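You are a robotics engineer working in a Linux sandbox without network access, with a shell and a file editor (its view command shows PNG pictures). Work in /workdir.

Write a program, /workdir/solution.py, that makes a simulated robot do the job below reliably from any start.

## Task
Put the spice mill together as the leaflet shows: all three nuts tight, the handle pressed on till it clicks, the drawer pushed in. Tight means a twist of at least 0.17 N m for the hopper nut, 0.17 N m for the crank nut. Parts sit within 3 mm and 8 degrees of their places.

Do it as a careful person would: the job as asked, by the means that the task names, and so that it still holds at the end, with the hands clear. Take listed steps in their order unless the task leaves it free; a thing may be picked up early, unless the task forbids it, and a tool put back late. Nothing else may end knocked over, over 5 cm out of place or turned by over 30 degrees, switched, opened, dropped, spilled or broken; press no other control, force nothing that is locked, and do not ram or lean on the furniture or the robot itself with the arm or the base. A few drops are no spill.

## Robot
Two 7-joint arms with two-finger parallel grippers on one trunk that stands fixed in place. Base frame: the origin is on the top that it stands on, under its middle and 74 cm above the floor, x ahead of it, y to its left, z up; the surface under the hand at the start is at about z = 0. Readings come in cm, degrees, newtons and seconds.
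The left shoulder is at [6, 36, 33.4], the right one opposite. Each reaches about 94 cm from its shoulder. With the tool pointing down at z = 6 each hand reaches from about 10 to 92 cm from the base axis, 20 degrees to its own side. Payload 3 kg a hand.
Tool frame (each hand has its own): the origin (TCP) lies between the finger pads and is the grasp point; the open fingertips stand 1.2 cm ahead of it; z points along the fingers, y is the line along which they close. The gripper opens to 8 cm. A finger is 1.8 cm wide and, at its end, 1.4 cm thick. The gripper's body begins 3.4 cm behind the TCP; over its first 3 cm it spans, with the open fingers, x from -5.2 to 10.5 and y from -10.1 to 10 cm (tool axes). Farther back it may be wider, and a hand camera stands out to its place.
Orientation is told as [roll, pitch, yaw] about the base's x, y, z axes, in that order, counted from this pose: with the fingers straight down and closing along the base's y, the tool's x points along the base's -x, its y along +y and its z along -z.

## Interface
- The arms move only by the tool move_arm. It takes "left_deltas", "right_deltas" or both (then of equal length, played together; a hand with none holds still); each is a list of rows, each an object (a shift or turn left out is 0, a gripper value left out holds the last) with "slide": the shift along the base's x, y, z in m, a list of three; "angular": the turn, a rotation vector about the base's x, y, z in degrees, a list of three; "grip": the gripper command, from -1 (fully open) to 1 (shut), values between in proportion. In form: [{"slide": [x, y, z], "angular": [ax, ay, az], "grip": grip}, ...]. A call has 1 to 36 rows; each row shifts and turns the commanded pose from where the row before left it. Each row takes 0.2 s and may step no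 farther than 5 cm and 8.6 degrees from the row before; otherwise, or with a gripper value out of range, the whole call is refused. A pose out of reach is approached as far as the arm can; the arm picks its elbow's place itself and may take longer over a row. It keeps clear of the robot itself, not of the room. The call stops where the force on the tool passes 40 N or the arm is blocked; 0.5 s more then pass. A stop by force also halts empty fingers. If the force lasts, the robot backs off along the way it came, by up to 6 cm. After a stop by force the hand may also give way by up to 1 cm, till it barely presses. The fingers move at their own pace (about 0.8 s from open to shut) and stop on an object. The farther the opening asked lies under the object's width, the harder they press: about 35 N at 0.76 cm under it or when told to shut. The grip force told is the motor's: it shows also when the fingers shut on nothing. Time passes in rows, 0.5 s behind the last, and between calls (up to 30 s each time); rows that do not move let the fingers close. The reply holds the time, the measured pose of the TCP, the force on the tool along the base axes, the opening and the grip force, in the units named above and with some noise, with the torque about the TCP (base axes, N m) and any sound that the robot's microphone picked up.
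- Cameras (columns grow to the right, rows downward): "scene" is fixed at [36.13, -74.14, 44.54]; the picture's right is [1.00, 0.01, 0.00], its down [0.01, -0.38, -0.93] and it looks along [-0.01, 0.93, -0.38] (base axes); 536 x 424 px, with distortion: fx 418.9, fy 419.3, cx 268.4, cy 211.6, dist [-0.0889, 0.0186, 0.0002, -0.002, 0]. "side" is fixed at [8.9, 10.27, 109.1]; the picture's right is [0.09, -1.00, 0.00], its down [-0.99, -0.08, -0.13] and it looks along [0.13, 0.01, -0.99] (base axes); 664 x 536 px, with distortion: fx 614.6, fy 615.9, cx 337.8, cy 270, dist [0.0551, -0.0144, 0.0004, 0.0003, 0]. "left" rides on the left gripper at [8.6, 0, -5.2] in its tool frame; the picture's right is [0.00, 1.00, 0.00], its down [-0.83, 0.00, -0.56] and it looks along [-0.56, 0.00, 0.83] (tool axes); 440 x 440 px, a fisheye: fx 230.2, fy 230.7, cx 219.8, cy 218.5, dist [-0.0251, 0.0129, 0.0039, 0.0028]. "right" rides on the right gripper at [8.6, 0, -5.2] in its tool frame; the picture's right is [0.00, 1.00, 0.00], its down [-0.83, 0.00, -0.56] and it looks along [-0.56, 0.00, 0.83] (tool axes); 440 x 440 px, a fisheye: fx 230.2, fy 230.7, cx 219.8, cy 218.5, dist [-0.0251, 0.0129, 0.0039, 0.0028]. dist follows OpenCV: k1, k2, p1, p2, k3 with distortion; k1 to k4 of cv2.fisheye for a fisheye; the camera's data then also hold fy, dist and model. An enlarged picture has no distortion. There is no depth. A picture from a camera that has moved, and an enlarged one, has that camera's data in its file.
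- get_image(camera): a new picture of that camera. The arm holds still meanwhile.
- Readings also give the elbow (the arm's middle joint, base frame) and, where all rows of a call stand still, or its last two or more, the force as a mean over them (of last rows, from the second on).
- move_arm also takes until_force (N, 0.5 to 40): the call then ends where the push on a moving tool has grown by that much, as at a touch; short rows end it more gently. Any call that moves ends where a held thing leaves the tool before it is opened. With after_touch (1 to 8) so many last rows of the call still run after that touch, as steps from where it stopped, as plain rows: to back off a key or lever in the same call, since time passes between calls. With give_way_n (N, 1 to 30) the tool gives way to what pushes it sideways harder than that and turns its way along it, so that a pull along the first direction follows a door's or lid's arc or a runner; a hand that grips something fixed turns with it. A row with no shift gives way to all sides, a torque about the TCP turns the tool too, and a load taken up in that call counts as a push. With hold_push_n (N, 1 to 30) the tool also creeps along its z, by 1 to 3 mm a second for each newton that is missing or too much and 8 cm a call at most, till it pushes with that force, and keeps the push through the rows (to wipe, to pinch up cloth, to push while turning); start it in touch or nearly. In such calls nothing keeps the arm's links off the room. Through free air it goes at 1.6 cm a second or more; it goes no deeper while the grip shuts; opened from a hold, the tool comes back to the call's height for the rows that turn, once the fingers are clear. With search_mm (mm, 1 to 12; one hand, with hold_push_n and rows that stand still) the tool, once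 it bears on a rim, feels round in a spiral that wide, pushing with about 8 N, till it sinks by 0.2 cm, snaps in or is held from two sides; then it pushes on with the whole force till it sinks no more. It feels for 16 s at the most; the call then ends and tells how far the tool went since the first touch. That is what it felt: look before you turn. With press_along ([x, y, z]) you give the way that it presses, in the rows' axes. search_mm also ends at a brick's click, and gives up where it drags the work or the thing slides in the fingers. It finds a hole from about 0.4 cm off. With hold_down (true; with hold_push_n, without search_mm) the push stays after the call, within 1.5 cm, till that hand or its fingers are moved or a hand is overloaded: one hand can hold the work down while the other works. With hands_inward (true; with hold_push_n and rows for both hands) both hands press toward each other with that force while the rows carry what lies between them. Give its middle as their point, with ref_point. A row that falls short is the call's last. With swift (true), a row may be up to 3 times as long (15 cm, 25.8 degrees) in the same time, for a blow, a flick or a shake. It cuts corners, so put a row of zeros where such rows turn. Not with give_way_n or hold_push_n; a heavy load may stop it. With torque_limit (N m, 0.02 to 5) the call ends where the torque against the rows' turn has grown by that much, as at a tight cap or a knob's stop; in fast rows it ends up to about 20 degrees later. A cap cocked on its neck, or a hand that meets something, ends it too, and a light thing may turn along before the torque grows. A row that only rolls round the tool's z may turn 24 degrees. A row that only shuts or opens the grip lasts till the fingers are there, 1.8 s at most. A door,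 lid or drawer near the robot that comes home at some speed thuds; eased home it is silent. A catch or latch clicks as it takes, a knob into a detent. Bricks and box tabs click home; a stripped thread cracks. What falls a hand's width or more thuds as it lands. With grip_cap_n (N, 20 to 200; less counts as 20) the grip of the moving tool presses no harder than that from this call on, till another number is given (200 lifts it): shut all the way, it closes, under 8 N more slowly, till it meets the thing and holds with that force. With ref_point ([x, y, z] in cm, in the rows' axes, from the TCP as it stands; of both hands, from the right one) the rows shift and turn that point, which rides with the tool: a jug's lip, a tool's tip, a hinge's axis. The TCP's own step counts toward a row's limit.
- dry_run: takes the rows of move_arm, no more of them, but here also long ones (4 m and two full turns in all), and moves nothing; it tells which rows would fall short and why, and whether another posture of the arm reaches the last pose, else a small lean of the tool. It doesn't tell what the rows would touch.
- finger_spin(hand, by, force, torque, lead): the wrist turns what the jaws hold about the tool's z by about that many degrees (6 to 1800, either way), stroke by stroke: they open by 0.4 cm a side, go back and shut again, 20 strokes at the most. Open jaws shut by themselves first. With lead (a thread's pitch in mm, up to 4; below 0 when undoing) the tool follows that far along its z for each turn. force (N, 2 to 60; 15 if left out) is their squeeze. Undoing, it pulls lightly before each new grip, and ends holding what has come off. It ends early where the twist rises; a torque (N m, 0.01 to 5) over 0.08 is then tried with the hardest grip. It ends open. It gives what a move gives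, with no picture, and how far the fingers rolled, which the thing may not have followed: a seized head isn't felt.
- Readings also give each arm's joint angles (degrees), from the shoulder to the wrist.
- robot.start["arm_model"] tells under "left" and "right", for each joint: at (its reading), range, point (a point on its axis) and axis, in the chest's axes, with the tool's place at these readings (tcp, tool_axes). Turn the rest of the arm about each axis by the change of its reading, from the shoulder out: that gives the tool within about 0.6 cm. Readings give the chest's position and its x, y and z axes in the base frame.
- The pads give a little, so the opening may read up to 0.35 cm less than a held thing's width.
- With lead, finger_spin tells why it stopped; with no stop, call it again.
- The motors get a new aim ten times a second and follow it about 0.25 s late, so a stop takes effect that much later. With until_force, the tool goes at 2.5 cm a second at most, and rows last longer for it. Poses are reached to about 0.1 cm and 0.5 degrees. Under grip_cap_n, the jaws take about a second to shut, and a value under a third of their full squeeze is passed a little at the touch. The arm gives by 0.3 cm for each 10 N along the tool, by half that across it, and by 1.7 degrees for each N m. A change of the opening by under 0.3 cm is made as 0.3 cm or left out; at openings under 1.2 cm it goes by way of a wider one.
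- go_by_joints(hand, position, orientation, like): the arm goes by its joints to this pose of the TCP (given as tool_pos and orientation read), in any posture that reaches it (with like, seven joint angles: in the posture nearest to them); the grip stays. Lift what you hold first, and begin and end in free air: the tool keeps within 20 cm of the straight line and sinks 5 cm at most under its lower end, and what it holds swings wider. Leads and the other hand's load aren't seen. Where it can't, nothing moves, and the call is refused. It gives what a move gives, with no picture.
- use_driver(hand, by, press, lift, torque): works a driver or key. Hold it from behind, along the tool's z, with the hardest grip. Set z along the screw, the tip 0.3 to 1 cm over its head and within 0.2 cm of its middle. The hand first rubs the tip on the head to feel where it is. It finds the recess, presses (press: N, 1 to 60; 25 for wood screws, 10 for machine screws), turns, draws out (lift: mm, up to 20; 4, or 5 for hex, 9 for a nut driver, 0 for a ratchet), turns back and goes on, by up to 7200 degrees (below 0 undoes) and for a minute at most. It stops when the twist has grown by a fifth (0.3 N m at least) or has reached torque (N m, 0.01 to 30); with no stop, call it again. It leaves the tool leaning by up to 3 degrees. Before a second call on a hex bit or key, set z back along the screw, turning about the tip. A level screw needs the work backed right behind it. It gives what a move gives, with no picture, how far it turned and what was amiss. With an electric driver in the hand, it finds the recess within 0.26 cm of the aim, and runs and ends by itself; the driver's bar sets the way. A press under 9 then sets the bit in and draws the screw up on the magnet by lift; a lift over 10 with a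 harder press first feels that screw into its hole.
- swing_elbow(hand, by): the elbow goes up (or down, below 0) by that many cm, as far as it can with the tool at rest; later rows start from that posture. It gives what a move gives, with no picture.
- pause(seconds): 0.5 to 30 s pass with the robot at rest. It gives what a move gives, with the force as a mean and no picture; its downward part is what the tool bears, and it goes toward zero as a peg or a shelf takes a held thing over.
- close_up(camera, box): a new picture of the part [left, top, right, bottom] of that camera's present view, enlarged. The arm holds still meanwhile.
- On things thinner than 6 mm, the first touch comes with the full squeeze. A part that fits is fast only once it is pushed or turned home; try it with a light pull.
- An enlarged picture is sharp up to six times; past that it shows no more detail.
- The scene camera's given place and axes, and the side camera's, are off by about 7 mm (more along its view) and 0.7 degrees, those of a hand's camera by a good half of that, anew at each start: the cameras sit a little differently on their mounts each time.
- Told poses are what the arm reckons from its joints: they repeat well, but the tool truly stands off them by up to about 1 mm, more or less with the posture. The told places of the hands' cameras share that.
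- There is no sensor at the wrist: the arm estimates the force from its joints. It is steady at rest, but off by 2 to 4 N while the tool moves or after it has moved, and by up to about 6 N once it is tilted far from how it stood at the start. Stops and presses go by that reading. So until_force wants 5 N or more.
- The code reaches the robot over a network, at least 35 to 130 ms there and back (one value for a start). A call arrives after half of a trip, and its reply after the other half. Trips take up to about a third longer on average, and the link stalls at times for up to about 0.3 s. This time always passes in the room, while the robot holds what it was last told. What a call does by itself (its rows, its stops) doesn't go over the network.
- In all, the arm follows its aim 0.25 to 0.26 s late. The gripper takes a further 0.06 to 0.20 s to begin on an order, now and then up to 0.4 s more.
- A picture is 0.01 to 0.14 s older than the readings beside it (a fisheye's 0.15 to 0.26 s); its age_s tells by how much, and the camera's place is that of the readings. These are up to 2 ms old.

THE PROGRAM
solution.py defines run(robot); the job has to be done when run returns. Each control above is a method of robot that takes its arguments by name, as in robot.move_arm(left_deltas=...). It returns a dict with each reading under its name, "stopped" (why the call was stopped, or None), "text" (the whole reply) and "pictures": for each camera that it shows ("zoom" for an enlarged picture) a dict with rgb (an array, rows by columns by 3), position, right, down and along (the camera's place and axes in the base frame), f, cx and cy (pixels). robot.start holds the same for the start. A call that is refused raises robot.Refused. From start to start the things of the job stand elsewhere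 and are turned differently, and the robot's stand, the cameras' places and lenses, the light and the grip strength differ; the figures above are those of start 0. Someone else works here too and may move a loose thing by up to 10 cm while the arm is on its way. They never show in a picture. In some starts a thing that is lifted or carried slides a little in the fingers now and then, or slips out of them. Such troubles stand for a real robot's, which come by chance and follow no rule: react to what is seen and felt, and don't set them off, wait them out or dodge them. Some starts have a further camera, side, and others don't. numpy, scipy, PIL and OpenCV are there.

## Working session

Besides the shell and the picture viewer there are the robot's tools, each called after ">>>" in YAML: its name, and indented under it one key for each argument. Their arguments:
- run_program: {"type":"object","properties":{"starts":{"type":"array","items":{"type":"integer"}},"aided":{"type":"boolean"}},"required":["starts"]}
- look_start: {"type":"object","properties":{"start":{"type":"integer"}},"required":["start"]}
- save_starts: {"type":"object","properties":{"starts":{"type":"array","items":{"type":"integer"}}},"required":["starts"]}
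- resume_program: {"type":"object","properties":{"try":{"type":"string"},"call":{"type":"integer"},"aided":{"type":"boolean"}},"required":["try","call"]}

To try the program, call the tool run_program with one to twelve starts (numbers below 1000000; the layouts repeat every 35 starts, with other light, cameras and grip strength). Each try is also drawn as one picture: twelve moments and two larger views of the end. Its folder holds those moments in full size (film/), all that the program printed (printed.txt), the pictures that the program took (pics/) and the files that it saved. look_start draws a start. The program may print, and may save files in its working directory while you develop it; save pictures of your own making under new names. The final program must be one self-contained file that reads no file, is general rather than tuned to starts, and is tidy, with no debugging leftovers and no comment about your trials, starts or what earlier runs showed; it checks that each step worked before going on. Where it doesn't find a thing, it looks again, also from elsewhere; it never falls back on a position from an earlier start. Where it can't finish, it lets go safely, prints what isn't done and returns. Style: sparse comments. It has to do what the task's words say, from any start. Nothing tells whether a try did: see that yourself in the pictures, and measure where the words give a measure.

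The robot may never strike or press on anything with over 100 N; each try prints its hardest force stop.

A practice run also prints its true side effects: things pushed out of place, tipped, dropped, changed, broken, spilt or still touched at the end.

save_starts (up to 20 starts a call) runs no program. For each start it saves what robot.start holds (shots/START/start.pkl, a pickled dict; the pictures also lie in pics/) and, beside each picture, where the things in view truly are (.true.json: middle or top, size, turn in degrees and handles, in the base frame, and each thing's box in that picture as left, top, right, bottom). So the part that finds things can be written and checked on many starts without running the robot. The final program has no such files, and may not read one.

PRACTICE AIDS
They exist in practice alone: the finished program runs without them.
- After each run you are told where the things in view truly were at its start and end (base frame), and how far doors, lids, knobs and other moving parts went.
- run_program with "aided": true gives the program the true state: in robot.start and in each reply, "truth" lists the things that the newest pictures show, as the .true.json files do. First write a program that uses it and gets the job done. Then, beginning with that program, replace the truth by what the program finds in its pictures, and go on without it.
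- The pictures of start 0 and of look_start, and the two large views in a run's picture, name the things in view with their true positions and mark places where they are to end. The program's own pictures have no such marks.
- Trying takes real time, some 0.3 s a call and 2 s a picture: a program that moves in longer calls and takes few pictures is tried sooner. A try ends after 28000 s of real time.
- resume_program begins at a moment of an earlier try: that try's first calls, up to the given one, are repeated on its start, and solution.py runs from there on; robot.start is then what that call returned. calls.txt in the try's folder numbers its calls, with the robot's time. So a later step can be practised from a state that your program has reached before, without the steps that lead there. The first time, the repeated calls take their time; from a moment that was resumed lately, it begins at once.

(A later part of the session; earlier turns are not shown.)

```bash
cd /workdir; cat src/d_parts.py src/e_robot.py
```

```text
# ---------------------------------------------------------------- the parts
# Each part's frame has its origin on its axis, level with its foot. Fronts face -y.

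CASE_TOP, BEARING, STUD_X, STUD_TOP, FRONT, SILL = 8.6, 6.42, 7.2, 10.5, -5.49, 1.0
SHEET, IN_HOLDER = at(z=0.25, roll=60), at(z=0.8)


def on_front(half_width, low, high):
    return apply(at(0, FRONT, roll=90), lifted(oblong(half_width, (high - low) / 2, y=(high + low) / 2), 0))


def case_mesh():
    corner = heading((8.65, -FRONT))
    angles = np.sort(np.r_[0:360:10, corner, 180 - corner, 180 + corner, 360 - corner])
    body = polygon(angles, [(0, 8.65), (90, -FRONT), (180, 8.65), (270, -FRONT)])
    pocket, bore = regular(angles, 6, 2.15), 1.7 * unit(body)
    wood = stack((0.9 * body, SILL), (body, SILL), (body, CASE_TOP), (pocket * 1.043, CASE_TOP),
                 (pocket, CASE_TOP - 0.1), (pocket, 6.9), (bore, 6.9), (bore, 5.5))
    studs = [lathe((0.3, CASE_TOP), (0.3, STUD_TOP - 0.1), (0.22, STUD_TOP), (0, STUD_TOP), x=x, count=16)
             for x in (STUD_X, -STUD_X)]
    return Mesh(prism(oblong(9.49, 6.6, 0.3), 0.2, 0.8), wood, prism(oblong(2.5, 0.81), 5.6, BEARING), *studs,
                marks=[lifted(circle(0.48), BEARING), lifted(pocket, CASE_TOP - 0.1),
                       on_front(4.28, SILL, 4.55), on_front(4.0, 4.95, 6.55)])


def hopper_mesh():
    quarter = np.array([(8.7, 0.84), (8.62, 1.13), (8.42, 1.38), (8.16, 1.53), (2.9, 2.85)])
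    half = np.r_[quarter, quarter[::-1] * (-1, 1)]
    holes = [lifted(circle(0.36, x, 16), 0.47) for x in (STUD_X, -STUD_X)]
    bowl = lathe((2.85, 0.47), (2.76, 0.47), (3.6, 4.5), (3.3, 4.5), (2.46, 0.47))
    return Mesh(prism(np.r_[half, -half], 0, 0.47), bowl,
                marks=[lifted(oblong(3.18, 0.9), 4.5), lifted(circle(0.55), 4.5), *holes])


def spindle_mesh():
    return Mesh(lathe((0, 0), (0.25, 0), (0.33, 0.1), (0.33, 0.95), (1.3, 0.95), (1.3, 1.62), (0.665, 3.58),
                      (0.5, 3.58), (0.5, 8.9), (0, 8.9), count=24),
                prism(oblong(0.35, 0.35), 8.9, 9.51),
                lathe((0.293, 9.51), (0.293, 10.7), (0.21, 10.78), (0, 10.78), count=16))


def ring_mesh():
    flats = regular(np.arange(0, 360, 10), 6, 2.1)
    return Mesh(stack((0.9 * flats, 0), (flats, 0), (flats, 2.4), (circle(1.65), 2.4), (circle(1.28), 1.2),
                      (circle(1.45), 0), (0.9 * flats, 0)))


def crank_mesh():
    hub, tip = oblong(4.63, 0.89, 0.42, 3.59), oblong(4.63, 0.89, 0.7, 3.59)
    return Mesh(prism(np.r_[tip[:6], hub[6:18], tip[18:]], 0, 0.78),
                lathe((0.4, 0.78), (0.4, 2.28), (0.3, 2.38), (0, 2.38), x=STUD_X, count=16),
                marks=[lifted(oblong(0.385, 0.385), 0.78)])


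def drawer_mesh():
    walls = [(oblong(4.23 - inset, 4.78 - inset, max(0.32 - inset, 0.02), y=4.7), z)
             for inset, z in ((0, 0), (0, 3.2), (0.06, 3.34), (0.2, 3.4), (0.34, 3.34), (0.4, 3.2), (0.4, 0.35))]
    middle = 0 * walls[0][0] + (0, 4.7)
    knob = lathe((0.45, 0), (0.45, 0.8), (0.87, 1.18), (0.87, 1.98), (0, 1.98), count=24)
    return Mesh(stack((middle, 0), *walls, (middle, 0.35)), prism(oblong(4.78, 0.38, y=-0.51), 0, 3.68),
                apply(at(0, -0.87, 1.92, roll=90), knob))


def leaflet_mesh():
    panels = [lifted(oblong(4.3, 3.0, x=15.3, y=4.8), 0), lifted(oblong(4.9, 2.3, x=5.1, y=20.7), 0)]
    return Mesh(apply(SHEET, prism(oblong(21, 15.2, y=15.2), -0.1, 0)), marks=apply(SHEET, panels))


def washer(radius, hole, height, bevel):
    return Mesh(lathe((0.9, 0), (radius - bevel, 0), (radius, bevel), (radius, height - bevel),
                      (radius - bevel, height), (hole, height), (hole, 0), (0.9, 0)))


def post(radius, low, high, x=0.0, y=0.0):
    return block(at(x, y, (low + high) / 2), (radius, radius, (high - low) / 2), radius)


def slab(hx, hy, low, high, x=0.0, y=0.0):
    return block(at(x, y, (low + high) / 2), (hx, hy, (high - low) / 2))


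def across(width, z, yaws=range(0, 360, 20), x=0.0, y=0.0):
    """Holds (frame, width): the pads meet at the frame's origin, closing along its y."""
    return [(at(x, y, z, yaw), width) for yaw in yaws]


def endwise(width):
    return [(at(z=width / 2, roll=roll), width) for roll in (90, -90)]


class Kind:
    """A part's shape and how it is handled.

    The mesh is to see it by, the blocks to avoid it and the spheres to carry it. A turn by period maps it on
    itself (0: any turn). It is fitted by one of its holds and may be shifted about by the spare ones too.
    Besides upright it can lie in the rests given as (pitch, roll). The jaws open by play round it, and it counts
    as seen where a share sure of its outline shows.
    """

    def __init__(self, name, tint, mesh, blocks, spheres=(), period=360, holds=(), spare=(), rests=(), play=1.6, sure=0.42):
        self.name, self.tint, self.mesh, self.blocks, self.period = name, tint, mesh, blocks, period
        self.play, self.sure = play, sure
        self.holds, self.spare = list(holds), list(spare)
        self.spheres = np.array(spheres, float).reshape(-1, 4)
        self.middle = (mesh.points.min(0) + mesh.points.max(0)) / 2
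        self.radius = norm(mesh.points - self.middle).max()
        self.rests = []
        for pitch, roll in ((0, 0), *rests):
            T = at(pitch=pitch, roll=roll)
            foot = apply(T, mesh.points)[:, 2].min() if pitch or roll else 0
            self.rests.append(shifted(T, -np.r_[apply(T, self.middle)[:2], foot]))

    def spread(self, width):
        return min(width + self.play, 8)


# A colour against the table's: log ratios of red to green and of green to blue, the greatest brightness, and the
# share of a part that shows it at the least.
Tint = collections.namedtuple('Tint', 'red yellow bright share')
WALNUT, BEECH, RED = Tint(0.29, 0.2, 0, 0.25), Tint(0.16, 0.26, 0.4, 0.55), Tint(0.7, 0.03, 0.3, 0.15)
BRASS, GREEN = Tint(0.2, 0.66, 2, 0.2), Tint(-0.42, 0.3, 0, 0.5)
STEEL, IRON, BLACK = Tint(0, 0, 2, 0.8), Tint(0, 0, -0.3, 0.35), Tint(0, 0, -0.6, 0.5)

CASE = Kind('case', WALNUT, case_mesh(),
            [slab(9.5, 6.6, 0, SILL), slab(8.7, 5.5, 0, CASE_TOP), post(0.3, 8, STUD_TOP, STUD_X),
             post(0.3, 8, STUD_TOP, -STUD_X)], sure=0.3)
HOLDER = Kind('holder', BEECH, Mesh(prism(oblong(3, 3), 0, 1.8)), [slab(3, 3, 0, 1.8)], period=90)
SPINDLE = Kind('spindle', STEEL, spindle_mesh(), [post(1.3, 1, 3), post(0.5, 0, 9), post(0.35, 9, 10.8)],
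               [(0, 0, 1.5, 1.5)] + bead((0, 0, 4), (0, 0, 10), 0.7, 4), 90,
               across(1.0, 7.65, range(0, 360, 30)), rests=[(96.3, 0)], sure=0.33)
RING = Kind('burr ring', IRON, ring_mesh(), [post(2.4, 0, 2.4)], [(*p, 1.2, 1.2) for p in circle(1.3, count=6)], 60,
            across(4.2, 2.35, range(30, 360, 60)), across(4.8, 1.2, range(0, 360, 60)) + endwise(2.4),
            [(90, 0), (180, 0)])
HOPPER = Kind('hopper', RED, hopper_mesh(), [slab(8.7, 1.9, 0, 0.5), slab(5.5, 2.8, 0, 0.5), post(3.6, 0, 4.5)],
              [(0, 0, 3.3, 3.3)] + [(x, y, 1, 1) for x in (-7.8, -5.5, 5.5, 7.8) for y in (-1, 1)], 180,
              across(1.8, 4.3, (0, 180)) + across(7.0, 4.4), rests=[(0, 99.5), (180, 0)], play=0.9)
NUT = Kind('hopper nut', BRASS, washer(1.25, 0.32, 1.3, 0.07), [post(1.25, 0, 1.3)], [(0, 0, 1.2, 1.2)], 0,
           across(2.4, 1.0), across(2.4, 1.5) + endwise(1.3), [(90, 0), (180, 0)])
COLLAR = Kind('collar', GREEN, washer(1.2, 0.535, 1.1, 0.06), [post(1.2, 0, 1.1)], [(0, 0, 1.2, 1.2)], 0,
              across(2.35, 1.0), endwise(1.1), [(90, 0), (180, 0)])
CRANK = Kind('crank', STEEL, crank_mesh(), [slab(4.65, 0.9, 0, 0.8, 3.6), post(0.4, 0, 2.4, STUD_X)],
             bead((-0.2, 0, 0.9), (7.4, 0, 0.9), 0.9, 6), 360, across(1.78, 1.0, (0, 180), x=1.6),
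             [(at(x, 0, 0.5, yaw), 1.78) for x in (0.2, 4, 6) for yaw in (0, 180)]
             + [(at(4, 0, 0.39, roll=roll), 0.78) for roll in (90, -90)],
             [(0, 90), (0, -90), (-11.4, 180)], sure=0.35)
CAP = Kind('crank nut', BLACK, Mesh(lathe((0, 1.4), (0.32, 1.4), (0.32, 0), (1.23, 0), (1.23, 1.24), (1.11, 1.68),
                                   (0.65, 1.9), (0, 2.0)), marks=[lifted(circle(1.11), 1.68)]),
           [post(1.25, 0, 2)], [(0, 0, 1.25, 1.25)], 0, across(2.4, 1.0), across(2.35, 2.2) + endwise(2.0),
           [(90, 0), (180, 0)])
HANDLE = Kind('handle', BEECH, Mesh(lathe((0, 1.7), (0.41, 1.7), (0.41, 0), (0.95, 0), (1.19, 0.8), (1.295, 1.9),
                                   (1.28, 2.97), (0.76, 3.47), (0, 3.49))),
              [post(1.3, 0, 3.5)], [(0, 0, 1.2, 1.15), (0, 0, 2.3, 1.25)], 0,
              across(2.6, 2.3), endwise(3.5), [(94, 0), (83, 0), (180, 0)])
DRAWER = Kind('drawer', BEECH, drawer_mesh(),
              [slab(4.2, 4.8, 0, 3.4, y=4.7), slab(4.8, 0.45, 0, 3.8, y=-0.45), slab(0.9, 1, 1, 2.8, y=-1.9)],
              [(x, y, 1.8, 1.8) for x in (-3, 0, 3) for y in (0.5, 3, 5.5, 8)], 360,
              across(1.74, 1.35, (90, 270), y=-2.15) + across(0.4, 2.3, (90, 270), 4.03, 2.3)
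              + across(0.4, 2.3, (90, 270), -4.03, 2.3), across(0.4, 2.3, (0, 180), 0, 9.28), [(90, 0), (-90, 0), (180, 0)],
              sure=0.33)
MILL = Kind('mill', WALNUT, CASE.mesh.joined(HOPPER.mesh, at(z=CASE_TOP)),
            CASE.blocks + [post(3.6, 8, 13.1), post(1.3, 8, 17.2), slab(8.5, 1.3, 8, 10.5),
                           slab(4.2, 0.9, 14.3, 15.2, 4), post(1.35, 15, 18.6, STUD_X)])
LEAFLET = Kind('leaflet', WALNUT, leaflet_mesh(),
               [block(SHEET @ at(0, 15.2, -1), (21.5, 15.8, 1.4)), slab(15, 5, 0, 12, y=15)])

# Parts that look all but the same with one of their axes reversed. The washers' bores are countersunk from below.
TWINS = {CASE: (0, at(yaw=180)), NUT: (2, at(z=1.3, roll=180)), COLLAR: (2, at(z=1.1, roll=180))}
BORES = {NUT: 0.32, COLLAR: 0.535}


class Part:
    """A thing on the table; once it is fitted, seat is its pose on the case. Floor is the height it is set on at."""

    def __init__(self, kind, pose=None):
        self.kind, self.mesh, self.pose, self.seat = kind, kind.mesh, pose, None
        self.tried, self.to_turn, self.pushes, self.tumbled, self.floor = [], 0, 0, False, CASE_TOP

    def grudge(self, hand, grasp):
        """An extra cost for grasps like those already tried."""
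        count = sum(h is hand and norm(turn_between(g, grasp)) < 25 for h, g in self.tried)
        return 0.2 * count * (count + 1)

    @property
    def rests(self):
        """The ways it may lie on the table, the likeliest first."""
        usual = self.kind.rests[self.kind in (SPINDLE, HANDLE)]
        others = [rest for rest in self.kind.rests if rest is not usual]
        return [usual] + (others if self.tumbled and self.kind is not SPINDLE else [])

    @property
    def middle(self):
        return apply(self.pose, self.kind.middle)

    @property
    def points(self):
        return apply(self.pose, self.kind.mesh.points)

    @property
    def blocks(self):
        return [(self.pose @ T, half, rounding) for T, half, rounding in self.kind.blocks]


def gripper_mesh(width):
    pieces = (1.0, 0.72, 0.66, -0.7, 1.25), (1.15, 0.8, 1.5, -1.8, -0.6), (1.2, 1.0, 1.9, -4, -1.7)
    fingers = [prism(oblong(hx, hy, y=side * (width / 2 + y)), low, high)
               for side in (-1, 1) for hx, hy, y, low, high in pieces]
    return Mesh(*fingers, prism(oblong(2.1, 10.2), -9, -3.3))


# ---------------------------------------------------------------- the robot

CAMERA = frame((8.6, 0, -5.2), unit(np.array([[0, 1, 0], [-0.827, 0, -0.562], [-0.562, 0, 0.827]])).T)


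def opening(width):
    return float(np.clip(1 - width / 4, -1, 1))


class Hand:
    def __init__(self, cell, name):
        start = cell.robot.start
        self.cell, self.name = cell, name
        self.arm = Kinematics(start['arm_model'][name], np.array(start['chest position']))
        self.mount = np.eye(4)
        self.held, self.grasp, self.span = None, None, 0.0
        self.way_out = []

    def read(self, what):
        return np.array(self.cell.state[f'{self.name}_{what}'], float)

    @property
    def other(self):
        return next(hand for hand in self.cell.hands if hand is not self)

    @property
    def q(self):
        return self.read('joint angles')

    @property
    def width(self):
        return float(self.read('width'))

    @property
    def pose(self):
        roll, pitch, yaw = self.read('orientation')
        return at(*self.read('tool_pos'), yaw, pitch, roll) @ DOWN

    def riders(self, width=None):
        spheres = finger_spheres(self.width if width is None else width)
        if self.held:
            load = self.held.kind.spheres
            spheres = np.r_[spheres, np.c_[apply(self.grasp, load[:, :3]), load[:, 3]]]
        return spheres

    def room(self, width=None, without=(), alone=False):
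        """This arm's room; alone: as it will be once the other arm is parked."""
        other = self.other
        centres, radii = other.arm.spheres(other.home if alone else other.q, other.riders())
        return Room(self.arm, self.riders(width), self.cell.blocks(without), (centres[0], radii), self.cell)

    def rows(self, T, step=3.0, swing=7.0):
        now = self.pose
        shift, swivel = T[:3, 3] - now[:3, 3], turn_between(now, T)
        count = int(max(norm(shift) / step, norm(swivel) / swing)) + 1
        return [{'slide': list(shift / count / 100), 'angular': list(swivel / count)}] * count

    def move(self, control, **arguments):
        reply = self.cell.call(control, **arguments)
        if self.held and abs(self.width - self.span) > 0.12: log('WIDTH', self.span, self.width)  #D
        if self.held and ('left the tool' in str(reply['stopped']) or self.width < min(0.15, self.span - 0.15)):
            part, self.held = self.held, None
            part.pose = self.pose @ self.grasp
            raise Failed(f'the {part.kind.name} slipped out of the fingers')
        return reply

    def play(self, rows, **options):
        for i in range(0, len(rows), 36):
            reply = self.move('move_arm', **{f'{self.name}_deltas': rows[i:i + 36]}, **options)
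            if reply['stopped']:
                break
        return reply

    def line(self, T, step=3.0, swing=7.0):
        stopped = self.play(self.rows(T, step, swing))['stopped']
        if stopped or norm((self.pose - T)[:3, 3]) > 1:
            raise Failed(f"the {self.name} hand did not get there: {stopped or 'out of reach'}")

    def touch(self, T, step, force):
        """Goes toward T and tells whether it met something on the way."""
        # Friction in the joints reads as a light push while the arm sets off.
        rows, run_up = self.rows(T, step), round(0.3 / step) * (force < 10)
        stretches = (rows[:run_up], 12), (rows[run_up:], force)
        return any(self.play(stretch, until_force=limit)['stopped'] for stretch, limit in stretches if stretch)

    def settle(self, T):
        """Goes to T and takes up what friction in the joints leaves over."""
        self.line(T, 2.0)
        for _ in range(4):
            now = self.pose
            if alike(now, T, 0.05, 0.4):
                break
            self.line(blend(now, T, 0.6))

    def grip(self, width, **options):
        return self.play([{'grip': opening(width)}], **options)

    def hop(self, q, T=None):
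        T = self.arm.tool(q) if T is None else T
        angles = Rotation.from_matrix((T @ DOWN)[:3, :3]).as_euler('xyz', degrees=True)
        try:
            stopped = self.move('go_by_joints', hand=self.name, position=T[:3, 3].tolist(),
                                orientation=angles.tolist(), like=q.tolist())['stopped']
        except self.cell.robot.Refused as why:
            log('REFUSED', self.name, why, self.q, q.round(1), self.other.q)  #D
            for share in np.linspace(self.q, q, 5)[1:]:
                self.line(self.arm.tool(share))
        else:
            if stopped:
                raise Failed(f'the {self.name} arm was stopped: {stopped}')

    def travel(self, goal, T=None, without=()):
        """Goes to these joint angles round whatever is in the way."""
        last, self.way_out = self.q, []
        for point in self.room(without=without).path(last, goal):
            count = int(np.abs(point - last)[:6].max() / 60) + 1
            for q in np.linspace(last, point, count + 1)[1:]:
                self.hop(q, T if np.allclose(q, goal) else None)
            last = point
        self.way_out = [self.pose]
        watch(self.cell)  #D

    def back_out(self):
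        """Returns to where the last travel ended."""
        while self.way_out:
            self.line(self.way_out.pop(), 1.5)

    @property
    def screens(self):
        screens = [(gripper_mesh(self.width), self.pose)]
        return screens + [(self.held.kind.mesh, self.pose @ self.grasp)] if self.held else screens

    def picture(self):
        self.cell.come_to_rest()
        return View(self.cell.call('get_image', camera=self.name)['pictures'][self.name], self.mount)

    def zoom(self, points, margin=1.0):
        """An enlarged picture that holds these points."""
        self.cell.come_to_rest()
        wide = self.cell.lenses[self.name]
        local = apply(inv(self.pose @ CAMERA @ self.mount), points)
        uv = wide.pixels(local)
        half = np.ptp(uv, axis=0).max() / 2 + margin * wide.focal[0] / norm(local).min()
        half = int(np.clip(half, wide.size[0] / 12, wide.size[0] * 0.33))
        middle = np.clip((uv.min(0) + uv.max(0)) / 2, half, wide.size - half).astype(int)
        box = [*(middle - half).tolist(), *(middle + half).tolist()]
        return View(self.cell.call('close_up', camera=self.name, box=box)['pictures']['zoom'], self.mount)


class Cell:
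    """The robot and what it knows of the table."""

    def __init__(self, robot):
        self.robot, self.state = robot, robot.start
        self.hands = [Hand(self, name) for name in HANDS]
        shoulders = [hand.arm.shoulder for hand in self.hands]
        self.stand, self.margins = stand_blocks(shoulders), margin_blocks(shoulders)
        self.lenses = {name: View(picture) for name, picture in robot.start['pictures'].items()}
        self.parts, self.sides, self.unseen = {}, {-1: 66, 1: 66}, []
        self.suspect, self.squeeze, self.moving, self.clicks = None, 0.0, False, 0
        for hand in self.hands:
            T = at(38, 46 * np.sign(hand.arm.shoulder[1]), 54) @ DOWN
            postures = hand.arm.postures(T)
            hand.home = postures[(hand.arm.awkwardness(postures) + norm(postures - hand.q) / 300).argmin()]

    @property
    def case(self):
        return self.parts['case']

    @property
    def known(self):
        held = [hand.held for hand in self.hands]
        return [part for part in self.parts.values() if part.pose is not None and part not in held]

    @property
    def loose(self):
        return [part for part in self.parts.values() if part.kind.holds and part.seat is None]

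    def place(self, part, pose):
        """Notes a part's pose; the case takes the fitted parts along."""
        part.pose = pose
        for other in self.parts.values() if part.kind is CASE else ():
            if other.seat is not None:
                other.pose = pose @ other.seat

    def call(self, control, **arguments):
        reply = getattr(self.robot, control)(**arguments)
        if 'left_tool_pos' in reply:
            self.state = reply
        self.moving = control in ('move_arm', 'go_by_joints')
        self.clicks += any('heard' in line and ('snap' in line or 'click' in line) for line in reply['text'].splitlines())
        dbg_call(self, control, arguments, reply)  #D
        return reply

    def come_to_rest(self):
        """Pictures are older than the readings beside them, so the arm has to have stood still for a moment."""
        if self.moving:
            self.call('pause', seconds=0.5)

    def blocks(self, without=()):
        """The things on the table, the wall behind it, and the sides, of which no more is free than the parts need."""
        for side in (-1, 1):
            self.sides[side] = max([self.sides[side]] + [side * part.middle[1] + 14 for part in self.known])
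        walls = [slab(50, 150, 0, 150, x=123.5)]
        walls += [slab(150, 50, 0, 150, y=side * (y + 50)) for side, y in self.sides.items()]
        return walls + self.unseen + [blk for part in self.known if part not in without for blk in part.blocks]
```

```bash
cd /workdir; sed -n 95,300p src/c_eye.py
```

```text
        triangles, edges, normals = [], [], []
        for loop in marks:
            edges.append(np.stack([loop, np.roll(loop, -1, 0)], 1))
            normals.append(np.tile([X, Y], (len(loop), 1, 1)))
        for loops in surfaces:
            a = np.array(loops, float)
            b = np.roll(a, -1, 1)
            n = np.cross(b[1:] - a[:-1], a[1:] - b[:-1])
            n = np.where(norm(n)[..., None] > 1e-9, unit(n), np.nan)
            triangles += [np.stack(t, 2).reshape(-1, 3, 3) for t in ((a[:-1], b[:-1], b[1:]), (a[:-1], b[1:], a[1:]))]
            for ends, sides in (((a[1:-1], b[1:-1]), (n[:-1], n[1:])), ((a[:-1], a[1:]), (np.roll(n, 1, 1), n))):
                edges.append(np.stack(ends, 2).reshape(-1, 2, 3))
                normals.append(np.stack(sides, 2).reshape(-1, 2, 3))
        triangles, edges, normals = map(np.concatenate, (triangles, edges, normals))
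        self.triangles = triangles[norm(np.cross(*(triangles[:, 1:] - triangles[:, :1]).transpose(1, 0, 2))) > 1e-6]
        bend = (normals[:, 0] * normals[:, 1]).sum(-1)
        keep = (bend < 0.9999) & (norm(edges[:, 1] - edges[:, 0]) > 1e-4)
        self.edges, self.normals, self.sharp = edges[keep], normals[keep], bend[keep] < 0.55
        self.points = np.unique(self.triangles.reshape(-1, 3).round(2), axis=0)

    def joined(self, other, T):
        both = copy.copy(self)
        for name in ('triangles', 'edges', 'points'):
            setattr(both, name, np.r_[getattr(self, name), apply(T, getattr(other, name))])
        both.normals, both.sharp = np.r_[self.normals, other.normals @ T[:3, :3].T], np.r_[self.sharp, other.sharp]
        return both

    def toppled(self, up):
        """The direction in the mesh that is up once it has fallen to rest from standing with this one up."""
        a, b, c = self.triangles.transpose(1, 0, 2)
        arms = np.average((a + b + c) / 3, 0, norm(np.cross(b - a, c - a))) - self.points
        for _ in range(50):
            arm = arms[(arms @ up).argmax()]
            up = unit(up - 0.06 * unit(arm - (arm @ up) * up))
        return up

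    def hides(self, eye, points):
        corners = (self.triangles - eye).transpose(0, 2, 1)
        corners = corners[np.abs(np.linalg.det(corners)) > 1e-6]
        rays = (points - eye).astype(np.float32)
        a, b, c = (rays @ row.T for row in np.linalg.inv(corners).astype(np.float32).transpose(1, 0, 2))
        return ((np.minimum(np.minimum(a, b), c) > -1e-4) & (a + b + c > 1 + 0.08 / norm(rays)[:, None])).any(1)

    def outline(self, eye):
        """The creases and the contour edges as seen from eye."""
        facing = np.einsum('eij,ej->ei', self.normals, self.edges.mean(1) - eye)
        return self.edges[self.sharp | (facing.prod(1) < 0)]


def traced(view, mesh, T, screens=(), count=300):
    """Points and tangents on the outline that shows in this view, less what the screens (mesh, pose) hide."""
    eye = view.pose[:3, 3]
    edges = mesh.outline(apply(inv(T), eye))
    run = edges[:, 1] - edges[:, 0]
    seen = norm(np.cross(run, unit(edges.mean(1) - apply(inv(T), eye)))) + 1e-6
    end = np.cumsum(seen)
    s = (np.arange(10 * count) + 0.5) * end[-1] / (10 * count)
    i = np.searchsorted(end, s)
    points, tangents = edges[i, 1] - run[i] * ((end[i] - s) / seen[i])[:, None], unit(run[i])
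    keep = np.flatnonzero(view.inside(view.project(apply(T, points))))
    keep = keep[::len(keep) // (2 * count) + 1]
    for screen, S in ((mesh, T), *screens):
        keep = keep[~screen.hides(apply(inv(S), eye), apply(inv(S) @ T, points[keep]))]
    return points[keep], tangents[keep]


def drawn(view, T, points, tangents):
    uv = view.project(apply(T, points))
    run = unit(view.project(apply(T, points + 0.01 * tangents)) - uv)
    return uv, run[:, ::-1] * (1, -1)


def extent(uv):
    """A weight toward one for outlines that spread over enough of the picture to tell something."""
    cells = len(np.unique((uv // 4).astype(int), axis=0))
    return cells / (cells + 6)


def matched(view, uv, normal, reach):
    """Offset to the likeliest edge on each normal, and its weight."""
    blur = 1.0 if reach < 5 else 2.0
    t = np.arange(-int(2.5 * reach / blur) - 2, int(2.5 * reach / blur) + 3) * blur
    across, along = view.contrast(uv[:, None] + t[:, None] * normal[:, None], normal[:, None], blur)
    peak = (across[:, 1:-1] >= across[:, 2:]) & (across[:, 1:-1] > across[:, :-2])
    worth = (saturate(across, along) * (1 + np.minimum(across, 0.5)) * np.exp(-t * t / 2 / reach ** 2))[:, 1:-1] * peak
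    rows, i = np.arange(len(uv)), worth.argmax(1)
    a, b, c = (across[rows, i + k] for k in range(3))
    return t[i + 1] + blur * np.clip((a - c) / (2 * (a - 2 * b + c) - 1e-9), -0.5, 0.5), worth[rows, i]


def nudge(x):
    return frame(x[:3], turn(x[3:]))


def fit(views, mesh, pose_of, spread, reach=0.4, screens=(), count=300, mount_of=None, start=None):
    """Finds the parameters, each with this spread about zero, that lay the mesh on the views' edges.

    pose_of(x, view) gives the mesh's pose; returns x and the share of the outline that is seen.
    """
    spread = np.array(spread, float)
    x = np.zeros(len(spread)) if start is None else np.array(start, float)

    def pose(x, view):
        if mount_of:
            view.mount = mount_of(x)
        return pose_of(x, view)

    for stage, share in enumerate((1, 0.7, 0.5, 0.35, 0.25, 0.15, 0.1, 0.05, 0.0, 0.0, 0.0)):
        if stage in (0, 4, 8):
            lines = [traced(v, mesh, pose(x, v), screens(v) if callable(screens) else screens, count) for v in views]
        H, g, found = np.diag(spread ** -2.0), -x / spread ** 2, [np.zeros(20)]
        for view, (points, tangents) in zip(views, lines):
            if len(points) < 5:
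                continue
            T = pose(x, view)
            uv, normal = drawn(view, T, points, tangents)
            pixels = max(1.3, share * reach * view.focal[0] / norm(apply(T, points[0]) - view.pose[:3, 3]))
            offset, weight = matched(view, uv, normal, pixels)
            J = np.stack([((view.project(apply(pose(x + d, view), points)) - uv) * normal).sum(1) / 1e-3
                          for d in 1e-3 * np.eye(len(x))], 1)
            found.append(np.minimum(weight, 1) * extent(uv))
            weight = weight * 60 / count / pixels ** 2
            H, g = H + J.T @ (J * weight[:, None]), g + J.T @ (weight * offset)
        x = x + np.linalg.solve(H, g)
    for view in views:
        pose(x, view)
    return x, np.concatenate(found).mean()


def grid(reach, step, axes=(X, Y)):
    steps = np.arange(-int(reach / step), int(reach / step) + 1) * step
    shifts = np.array(list(itertools.product(steps, repeat=len(axes)))) @ np.array(axes)
    return shifts[norm(shifts) <= reach + 1e-6]


def search(view, mesh, poses, shifts, step, screens=(), keep=1):
    """The poses, each tried with all these shifts, whose outlines best meet the view's edges, as (score, pose)."""
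    eye, found = view.pose, []
    layers, shrink = view.ridges(step * view.focal[0] / norm(poses[0][:3, 3] - eye[:3, 3]))
    for T in poses:
        points, tangents = traced(view, mesh, T, screens, 90)
        if len(points) < 10:
            continue
        uv, normal = drawn(view, T, points, tangents)
        way = np.round(np.arctan2(normal[:, 1], normal[:, 0]) * 8 / np.pi).astype(int) % 8
        local = apply(inv(eye) @ T, points).astype(np.float32) + (shifts @ eye[:3, :3]).astype(np.float32)[:, None]
        cells = np.clip(view.pixels(local) / shrink + 1.5, 0, np.array(layers.shape[:0:-1]) - 1).astype(int)
        score = layers[way, cells[..., 1], cells[..., 0]].sum(1) / (len(points) + 5) * extent(uv)
        for _ in range(keep):
            top = score.argmax()
            found.append((score[top], shifted(T, shifts[top])))
            score = np.where(norm(shifts - shifts[top]) > 2.1 * step, score, 0)
    return sorted(found, key=lambda item: -item[0])[:keep]


def refine(views, mesh, T, spread, reach=0.3, screens=(), axes=np.eye(3), pivot=(0, 0, 0)):
    """Fits a pose near T; spread is that of the shifts along and the turns about these axes."""
    centre = apply(T, pivot)

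    def pose_of(x, _=None):
        R = turn(axes @ x[3:])
        return frame(centre + axes @ x[:3] + R @ (T[:3, 3] - centre), R @ T[:3, :3])

    x, score = fit(views, mesh, pose_of, np.maximum(spread, 1e-3), reach, screens)
    return score, pose_of(x)


def lifted(outline, z):
    return np.c_[outline, np.full(len(outline), z)]


def circle(radius, x=0.0, count=36):
    a = np.linspace(0, 2 * np.pi, count, endpoint=False)
    return np.c_[x + radius * np.cos(a), radius * np.sin(a)]


def oblong(hx, hy, rounding=0.0, x=0.0, y=0.0):
    arc = np.linspace(0, 90, 6) if rounding else np.array([45.0])
    a = np.radians(np.concatenate([arc + 90 * k for k in range(4)]))
    corner = np.repeat([(1, 1), (-1, 1), (-1, -1), (1, -1)], len(arc), 0) * (hx - rounding, hy - rounding)
    return corner + rounding * np.c_[np.cos(a), np.sin(a)] + (x, y)


def polygon(angles, sides):
    """Where rays at these angles meet a convex outline given by its sides (heading, distance)."""
    a, (normal, distance) = np.radians(angles), np.array(sides, float).T
    r = 1 / (np.cos(a[:, None] - np.radians(normal)) / distance).max(1)
    return np.c_[r * np.cos(a), r * np.sin(a)]


def regular(angles, count, distance):
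    return polygon(angles, [(360 / count * k, distance) for k in range(count)])


def stack(*layers):
    return [lifted(outline, z) for outline, z in layers]


def prism(outline, low, high):
    middle = 0 * outline + outline.mean(0)
    return stack((middle, low), (outline, low), (outline, high), (middle, high))


def lathe(*profile, x=0.0, count=36):
    return stack(*[(circle(r, x, count), z) for r, z in profile])
```

```bash
cd /workdir; cat src/h_steps.py
```

```text
# ---------------------------------------------------------------- parts that are set on from above

THREAD, LEAD, CRANK_FOOT = 0.6, 0.1, 14.35


def from_above(base, seat, kind, pitches, high, low=0.0):
    seats = [seat @ at(yaw=yaw) for yaw in range(0, 360, kind.period or 20)]
    return Fitting(base, seats, pitches, [(0, 0, high), (0, 0, low + 0.4)])


def drop_in(cell, part, fitting, near, slack=0.4):
    """Lowers the part on its seat from a height near it, and returns the move with the part still in the hand."""
    move = fetch(cell, part, fitting)
    T = line_up(move, fitting.base, (0, 0, near))
    feel_in(move.hand, shifted(T, (fitting.way[-1][2] - 0.4) * Z), slack)
    return move


def leave(move, base):
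    hand, part = move.hand, move.hand.held
    part.seat = inv(hand.cell.case.pose) @ base.pose @ move.goal
    let_go(hand, base.pose @ move.goal, move.width + 0.9, retreat(hand.pose))


def check_seat(hand, part, slack):
    """Measures how far the part stands above its seat; beyond the slack, it counts as loose again."""
    height = offset_along(hand, part, Z, 2.5)
    if height > slack:
        with contextlib.suppress(Failed):
            sight(hand, hand.cell.case)
            height = offset_along(hand, part, Z, 2.5)
    tlog(hand.cell, part)  #D
    if height > slack:
        part.seat, part.pose = None, shifted(part.pose, (height if np.isfinite(height) else 0.8) * Z)
        raise Failed(f'the {part.kind.name} does not sit in its place')
    return height


def set_on(cell, part, fitting, near, proud=0.0):
    """Sets the part on its seat, or that proud of it, unless it is there already; returns its height above the seat."""
    part.floor = fitting.seats[0][2, 3] + proud
    there = [seat for seat in fitting.seats if alike(cell.case.pose @ at(z=proud) @ seat, part.pose, 0.4, 13)]
    if there and part in cell.known:
        hand = look_at(cell, part.middle, 20, 35, range(0, 360, 30))
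        part.seat = there[0]
        cell.place(cell.case, cell.case.pose)
    else:
        move = drop_in(cell, part, fitting, near, 0.22 if proud else 0.4)
        leave(move, cell.case)
        hand = move.hand
    return check_seat(hand, part, proud + 0.4)


def fit_spindle(cell, part):
    set_on(cell, part, from_above(cell.case, at(z=BEARING - 0.95), SPINDLE, (0, 20, -20, 70), 5), 1.5)


def fit_ring(cell, part):
    set_on(cell, part, from_above(cell.case, at(z=6.95), RING, (45,), 10.5, 0.8), 2.3)


def fit_hopper(cell, part):
    set_on(cell, part, from_above(cell.case, at(z=CASE_TOP), HOPPER, (0, 20), 9), 3.7)
    cell.case.mesh = MILL.mesh


def fit_collar(cell, part):
    set_on(cell, part, from_above(cell.case, at(z=13.1), COLLAR, (0, 20), 5.5), 3.6)


def hover(cell, height):
    return go_to_any(cell, [at(*cell.case.pose[:2, 3], height, yaw) @ DOWN for yaw in sorted(range(-180, 180, 30), key=abs)])


def measure_square(hand):
    """Measures how the spindle's square is turned."""
    spindle = hand.cell.parts['spindle']
    view, screens = hand.zoom(apply(spindle.pose, [8 * Z, 11 * Z]), 0.6), screens_for(hand, spindle)
    _, pose = max((refine([view], SPINDLE.mesh, spindle.pose @ at(yaw=yaw), (0.05, 0.05, 0.05, 0, 0, 10), 0.15, screens)
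                   for yaw in range(0, 90, 15)), key=best)
    log('square', round(_, 2), round(yaw_of(inv(spindle.pose) @ pose), 1))  #D
    dbg('square', view, [(SPINDLE.mesh, pose)], screens)  #D
    spindle.seat = spindle.seat @ at(yaw=yaw_of(inv(spindle.pose) @ pose))
    spindle.pose = hand.cell.case.pose @ spindle.seat


def empty_hands(cell):
    for hand in cell.hands:
        if hand.held:
            set_down(hand)


def fit_crank(cell, part):
    empty_hands(cell)
    measure_square(hover(cell, 21))
    square = at(z=CRANK_FOOT, yaw=yaw_of(cell.parts['spindle'].seat))
    fitting = from_above(cell.case, square, SPINDLE, (0,), 4)
    leave(drop_in(cell, part, fitting, 2.3), cell.case)
    tlog(cell, part)  #D
    try:
        measure_crank(hover(cell, 22))
    except Failed:
        part.seat = None
        raise


def fit_handle(cell, part):
    crank = cell.parts['crank']
    if part.tried and abs(measure_crank(hover(cell, 22))) > 15:
        empty_hands(cell)
        point_crank(cell, cell.parts['crank nut'])
    move = fetch(cell, part, from_above(crank, at(STUD_X, 0, 0.78), HANDLE, (0, 20, 50, 70, 80, 90), 4, 1.0))
    hand, clicks = move.hand, cell.clicks
    T = line_up(move, crank, (0, 0, 2.0))
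    offsets = lifted([(0, 0), *circle(0.22, count=6), *circle(0.42, count=8)], 0.7)
    peck_in(hand, [shifted(T, offset) for offset in offsets], -Z, 1.3, 0.35)
    for push in (15, 21, 28):
        if cell.clicks == clicks and (hand.pose - T)[2, 3] > -1:
            hand.play([{}] * 12, hold_push_n=push, press_along=[0, 0, -1])
            log('pressed', push, round((hand.pose - T)[2, 3], 2), brief(cell.state, hand.name))  #D
    if cell.clicks == clicks:
        raise Failed('the handle does not click')
    leave(move, crank)
    offset_along(hand, part, Z, 2)  #D
    tlog(cell, part, crank)  #D


# ---------------------------------------------------------------- nuts

def set_nut(cell, part, seat):
    """Sets a nut on the start of its thread."""
    part.to_turn = 360 * THREAD / LEAD
    height = set_on(cell, part, from_above(cell.case, seat, part.kind, (0,), 4, THREAD), 1.9, THREAD)
    if height < 0.2 and part.kind is NUT:
        part.seat, part.pose = None, part.pose @ TWINS[NUT][1]
        raise Failed('the hopper nut is upside down and misses its thread')


def roll(angle, step):
    count = int(abs(angle) / step - 1e-6) + 1
    return [{'angular': [0, 0, angle / count]}] * count


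def plan_strokes(room, centre, swing):
    """The best turn of the tool for strokes about this centre, as (cost, pose, posture above it, swing), or None."""
    plans = []
    for yaw in range(0, 360, 15):
        T = at(*centre, yaw) @ DOWN
        plan = room.follow([shifted(T, 5 * Z), T, T @ at(yaw=-swing), T @ at(yaw=swing)])
        if plan:
            plans.append((plan[0], T, plan[1][0], swing))
    return min(plans, key=best, default=None)


def nut_centre(nut):
    return nut.pose[:3, 3] + (1.7 if nut.kind is CAP else 1.5) * Z


def choose_turner(cell, nut):
    """The hand that turns this nut best, and its plan of strokes."""
    for swing in (45, 30, 20):
        plans = [(hand, plan_strokes(hand.room(3.4, (nut,), alone=True), nut_centre(nut), swing)) for hand in cell.hands]
        plans = [(plan[0] + norm(plan[2] - hand.q) / 100, hand, plan) for hand, plan in plans if plan]
        if plans:
            return min(plans, key=best)[1:]
    raise Failed(f'no way to turn the {nut.kind.name}')


def over_nut(hand, strokes):
    hand.grip(3.4)
    hand.travel(strokes[2], shifted(strokes[1], 5 * Z))


def run_down(hand, nut, centre, swing):
    """Turns a nut in strokes about the tool's pose centre; tells whether it stands, with the pads slipping round it."""

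    def rolled():
        return swing - wrap(yaw_of(hand.pose) - yaw_of(centre))

    def stroke(grip, angle, step, **options):
        if rolled() > 5:
            hand.play([{'grip': opening(3.4)}] + roll(rolled(), 22))
        rows = hand.rows(blend(hand.pose, middle @ at(yaw=-swing), 0.7))
        return hand.play(rows + [{'grip': grip}] + roll(-angle, step), **options)

    def twists(grip):
        stroke(grip, 5, 5)
        felt = [hand.read('moment')[2]]
        widths = [hand.width]  #D
        while rolled() < min(2 * swing, 60) - 3 and hand.width > 1.8:
            felt.append(hand.play(roll(-5, 5))[f'{hand.name}_moment'][2])
            widths.append(hand.width)  #D
        log('twists', np.round(felt, 2), np.mean(felt).round(2), widths)  #D
        return np.clip(felt, np.median(felt) - 0.12, np.median(felt) + 0.12).mean()

    # The twist reads noisily and the crank nut's joint is soft, so it has to be felt over several strokes.
    middle, firm = centre, 0
    for _ in range(14):
        while nut.to_turn > -20:
            stroke(1, min(2 * swing, nut.to_turn + 30), 15, torque_limit=0.7)
            nut.to_turn -= max(rolled() - 3, 10)
            log('stroke', round(nut.to_turn), brief(hand.cell.state, hand.name))  #D
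            if hand.width < 1.8:
                return False
            middle = shifted(centre, 0.5 * (hand.pose - centre)[:3, 3] * (1, 1, 0))
        idle = twists(opening(3.4))
        twist = twists(1) - idle
        firm = firm + 1 if twist > 0.09 else max(firm - 1, 0)
        if hand.width < 1.8 or firm == (3 if nut.kind is CAP else 2):
            return hand.width > 1.8
        nut.to_turn = 60 if twist < 0.06 else 20
    return False


def jerk_tight(hand, centre, swing):
    """Quick strokes, in which the pads strike the nut's corners, twist harder than the grip can in slow ones.

    Returns how many were made.
    """
    angle = min(2 * swing, 23.7 * max(2 * swing // 23.7, 2))
    stroke = [{**row, 'grip': 1} for row in roll(-angle, 24)] + [{'grip': opening(3.1)}] + roll(angle, 24)
    for made in range(0, 8, 2):
        hand.settle(centre @ at(yaw=-angle / 2))
        if hand.play(2 * stroke)['stopped']:
            return made + 1
    return 8


def reach_round(hand, nut, strokes):
    middle = frame(nut_centre(nut), strokes[1][:3, :3])
    hand.settle(shifted(middle, 2.5 * Z))
    if hand.touch(middle, 0.5, 10) and norm((hand.pose - middle)[:3, 3]) > 0.5:
        raise Failed(f'the fingers met something at the {nut.kind.name}')
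    return middle


def draw_off(hand):
    hand.grip(3.4)
    hand.line(back(hand.pose, 5))
    hand.way_out = [hand.pose]
    sight(hand, hand.cell.case)


def screw(hand, nut, strokes):
    over_nut(hand, strokes)
    sight(hand, hand.cell.case)
    tight = run_down(hand, nut, reach_round(hand, nut, strokes), strokes[3])
    grip = hand.read('grip_force')
    draw_off(hand)
    jerks = 7 * sum(tight and grip < weak for weak in (36, 29))
    while jerks > 0:
        ylog(hand.cell, nut)  #D
        jerks -= jerk_tight(hand, reach_round(hand, nut, strokes), strokes[3])
        draw_off(hand)
    ylog(hand.cell, nut)  #D
    height = offset_along(hand, nut, Z, 1.2)
    tlog(hand.cell, nut)  #D
    if height == np.inf and not tight:
        nut.seat = None
    if not tight or height > 0.3:
        raise Failed(f'the {nut.kind.name} is not tight on its seat')


def fit_hopper_nut(cell, part):
    if part.seat is None:
        taken = [other.seat[0, 3] for other in cell.parts.values() if other.kind is NUT and other.seat is not None]
        set_nut(cell, part, at(-taken[0] if taken else STUD_X, 0, 9.1))
    hand, strokes = choose_turner(cell, part)
    park(hand.other)
    screw(hand, part, strokes)


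def plan_stop(cell, cap):
    """Poses for one hand to stand in the crank's way while the other turns the crank nut."""
    crank, stops = cell.parts['crank'], []
    for hand in cell.hands:
        room = hand.room(0, alone=True)
        for yaw, tilt, flip in itertools.product(range(0, 360, 15), (60, 75, 90), (0, 180)):
            T = at(*cap.pose[:2, 3], 0, yaw) @ at(7, 0, 14.1, pitch=tilt) @ at(yaw=flip) @ DOWN
            plan = abs(wrap(yaw - yaw_of(crank.pose))) > 35 and room.follow([back(T, 6), T])
            if plan:
                stops.append((plan[0], hand, T, plan[1]))
    stops.sort(key=best)
    for swing in (45, 30):
        plans = []
        for cost, helper, T, postures in stops[:40]:
            room = helper.other.room(3.4, (cap,))
            centres, radii = helper.arm.spheres(postures[-1], finger_spheres(0))
            room.other = centres[0], radii
            strokes = plan_strokes(room, nut_centre(cap), swing)
            if strokes:
                plans.append((cost + strokes[0], helper, T, postures[0], strokes))
            if len(plans) == 6:
                break
        if plans:
            return min(plans, key=best)[1:]
    raise Failed('no way to hold the crank')


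def fit_crank_nut(cell, part):
    if part.seat is None:
        set_nut(cell, part, at(z=15.15))
    measure_crank(hover(cell, 22))
    helper, T, q, strokes = plan_stop(cell, part)
    log('stop', helper.name, fmt(T @ DOWN), q.round(), strokes[3], fmt(strokes[1] @ DOWN))  #D
    park(helper.other)
    helper.grip(0)
    helper.travel(q, back(T, 6))
    helper.touch(T, 0.5, 10)
    part.to_turn += 90 + (yaw_of(cell.parts['crank'].pose) - heading((T - part.pose)[:3, 3]) - 12) % 360
    screw(helper.other, part, strokes)
    helper.back_out()


def measure_crank(hand):
    """Measures which way the fitted crank points."""
    cell, crank = hand.cell, hand.cell.parts['crank']
    hub = cell.case.pose @ at(z=CRANK_FOOT)
    view = hand.zoom(apply(hub, lifted(circle(8.5), 1)))
    handle = cell.parts['handle']
    screens = [(mesh, T) for mesh, T in screens_for(hand, crank) if mesh is not HANDLE.mesh]
    mesh = CRANK.mesh if handle.seat is None else CRANK.mesh.joined(HANDLE.mesh, at(STUD_X, 0, 0.75))
    poses = [hub @ at(yaw=yaw, pitch=droop) for yaw in range(0, 360, 4) for droop in (0, 5, 11)]
    found = search(view, mesh, poses, grid(0.2, 0.2), 0.25, screens, 3)
    fits = [refine([view], mesh, T, (0.1, 0.1, 0.1, 2, 2, 4), 0.3, screens) for _, T in found]
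    score, pose = max(fits, key=best, default=(0, hub))
    log('crank', round(score, 2), fmt(inv(hub) @ pose))  #D
    dbg('crank', view, [(mesh, pose)], screens)  #D
    if score < CRANK.sure:
        raise Failed('the crank is not seen on the spindle')
    crank.seat = at(z=CRANK_FOOT, yaw=yaw_of(inv(hub) @ pose))
    if handle.seat is not None:
        handle.seat = crank.seat @ at(STUD_X, 0, 0.75)
    cell.place(cell.case, cell.case.pose)
    return yaw_of(crank.seat)


def point_crank(cell, cap):
    """Swings the crank by its nut, the way that tightens, till it points along the case."""
    hand, strokes = choose_turner(cell, cap)
    _, middle, _, swing = strokes
    park(hand.other)
    over_nut(hand, strokes)
    for tries in range(5):
        angle = (measure_crank(hand) + 15) % 360 - 15
        tlog(cell, cell.parts['crank'], cap, cell.parts['spindle'])  #D
        if abs(angle) < 2 + 0.5 * tries:
            return
        count = int(abs(angle) / 2 / swing) + 1
        for _ in range(count):
            hand.line(middle @ at(yaw=-angle / count / 2), 1.0, 8)
            hand.play([{'grip': 1}] + roll(-angle / count, 8) + [{}, {'grip': opening(3.4)}])
        hand.line(shifted(middle, 5 * Z))
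    raise Failed('the crank does not point along the case')
```

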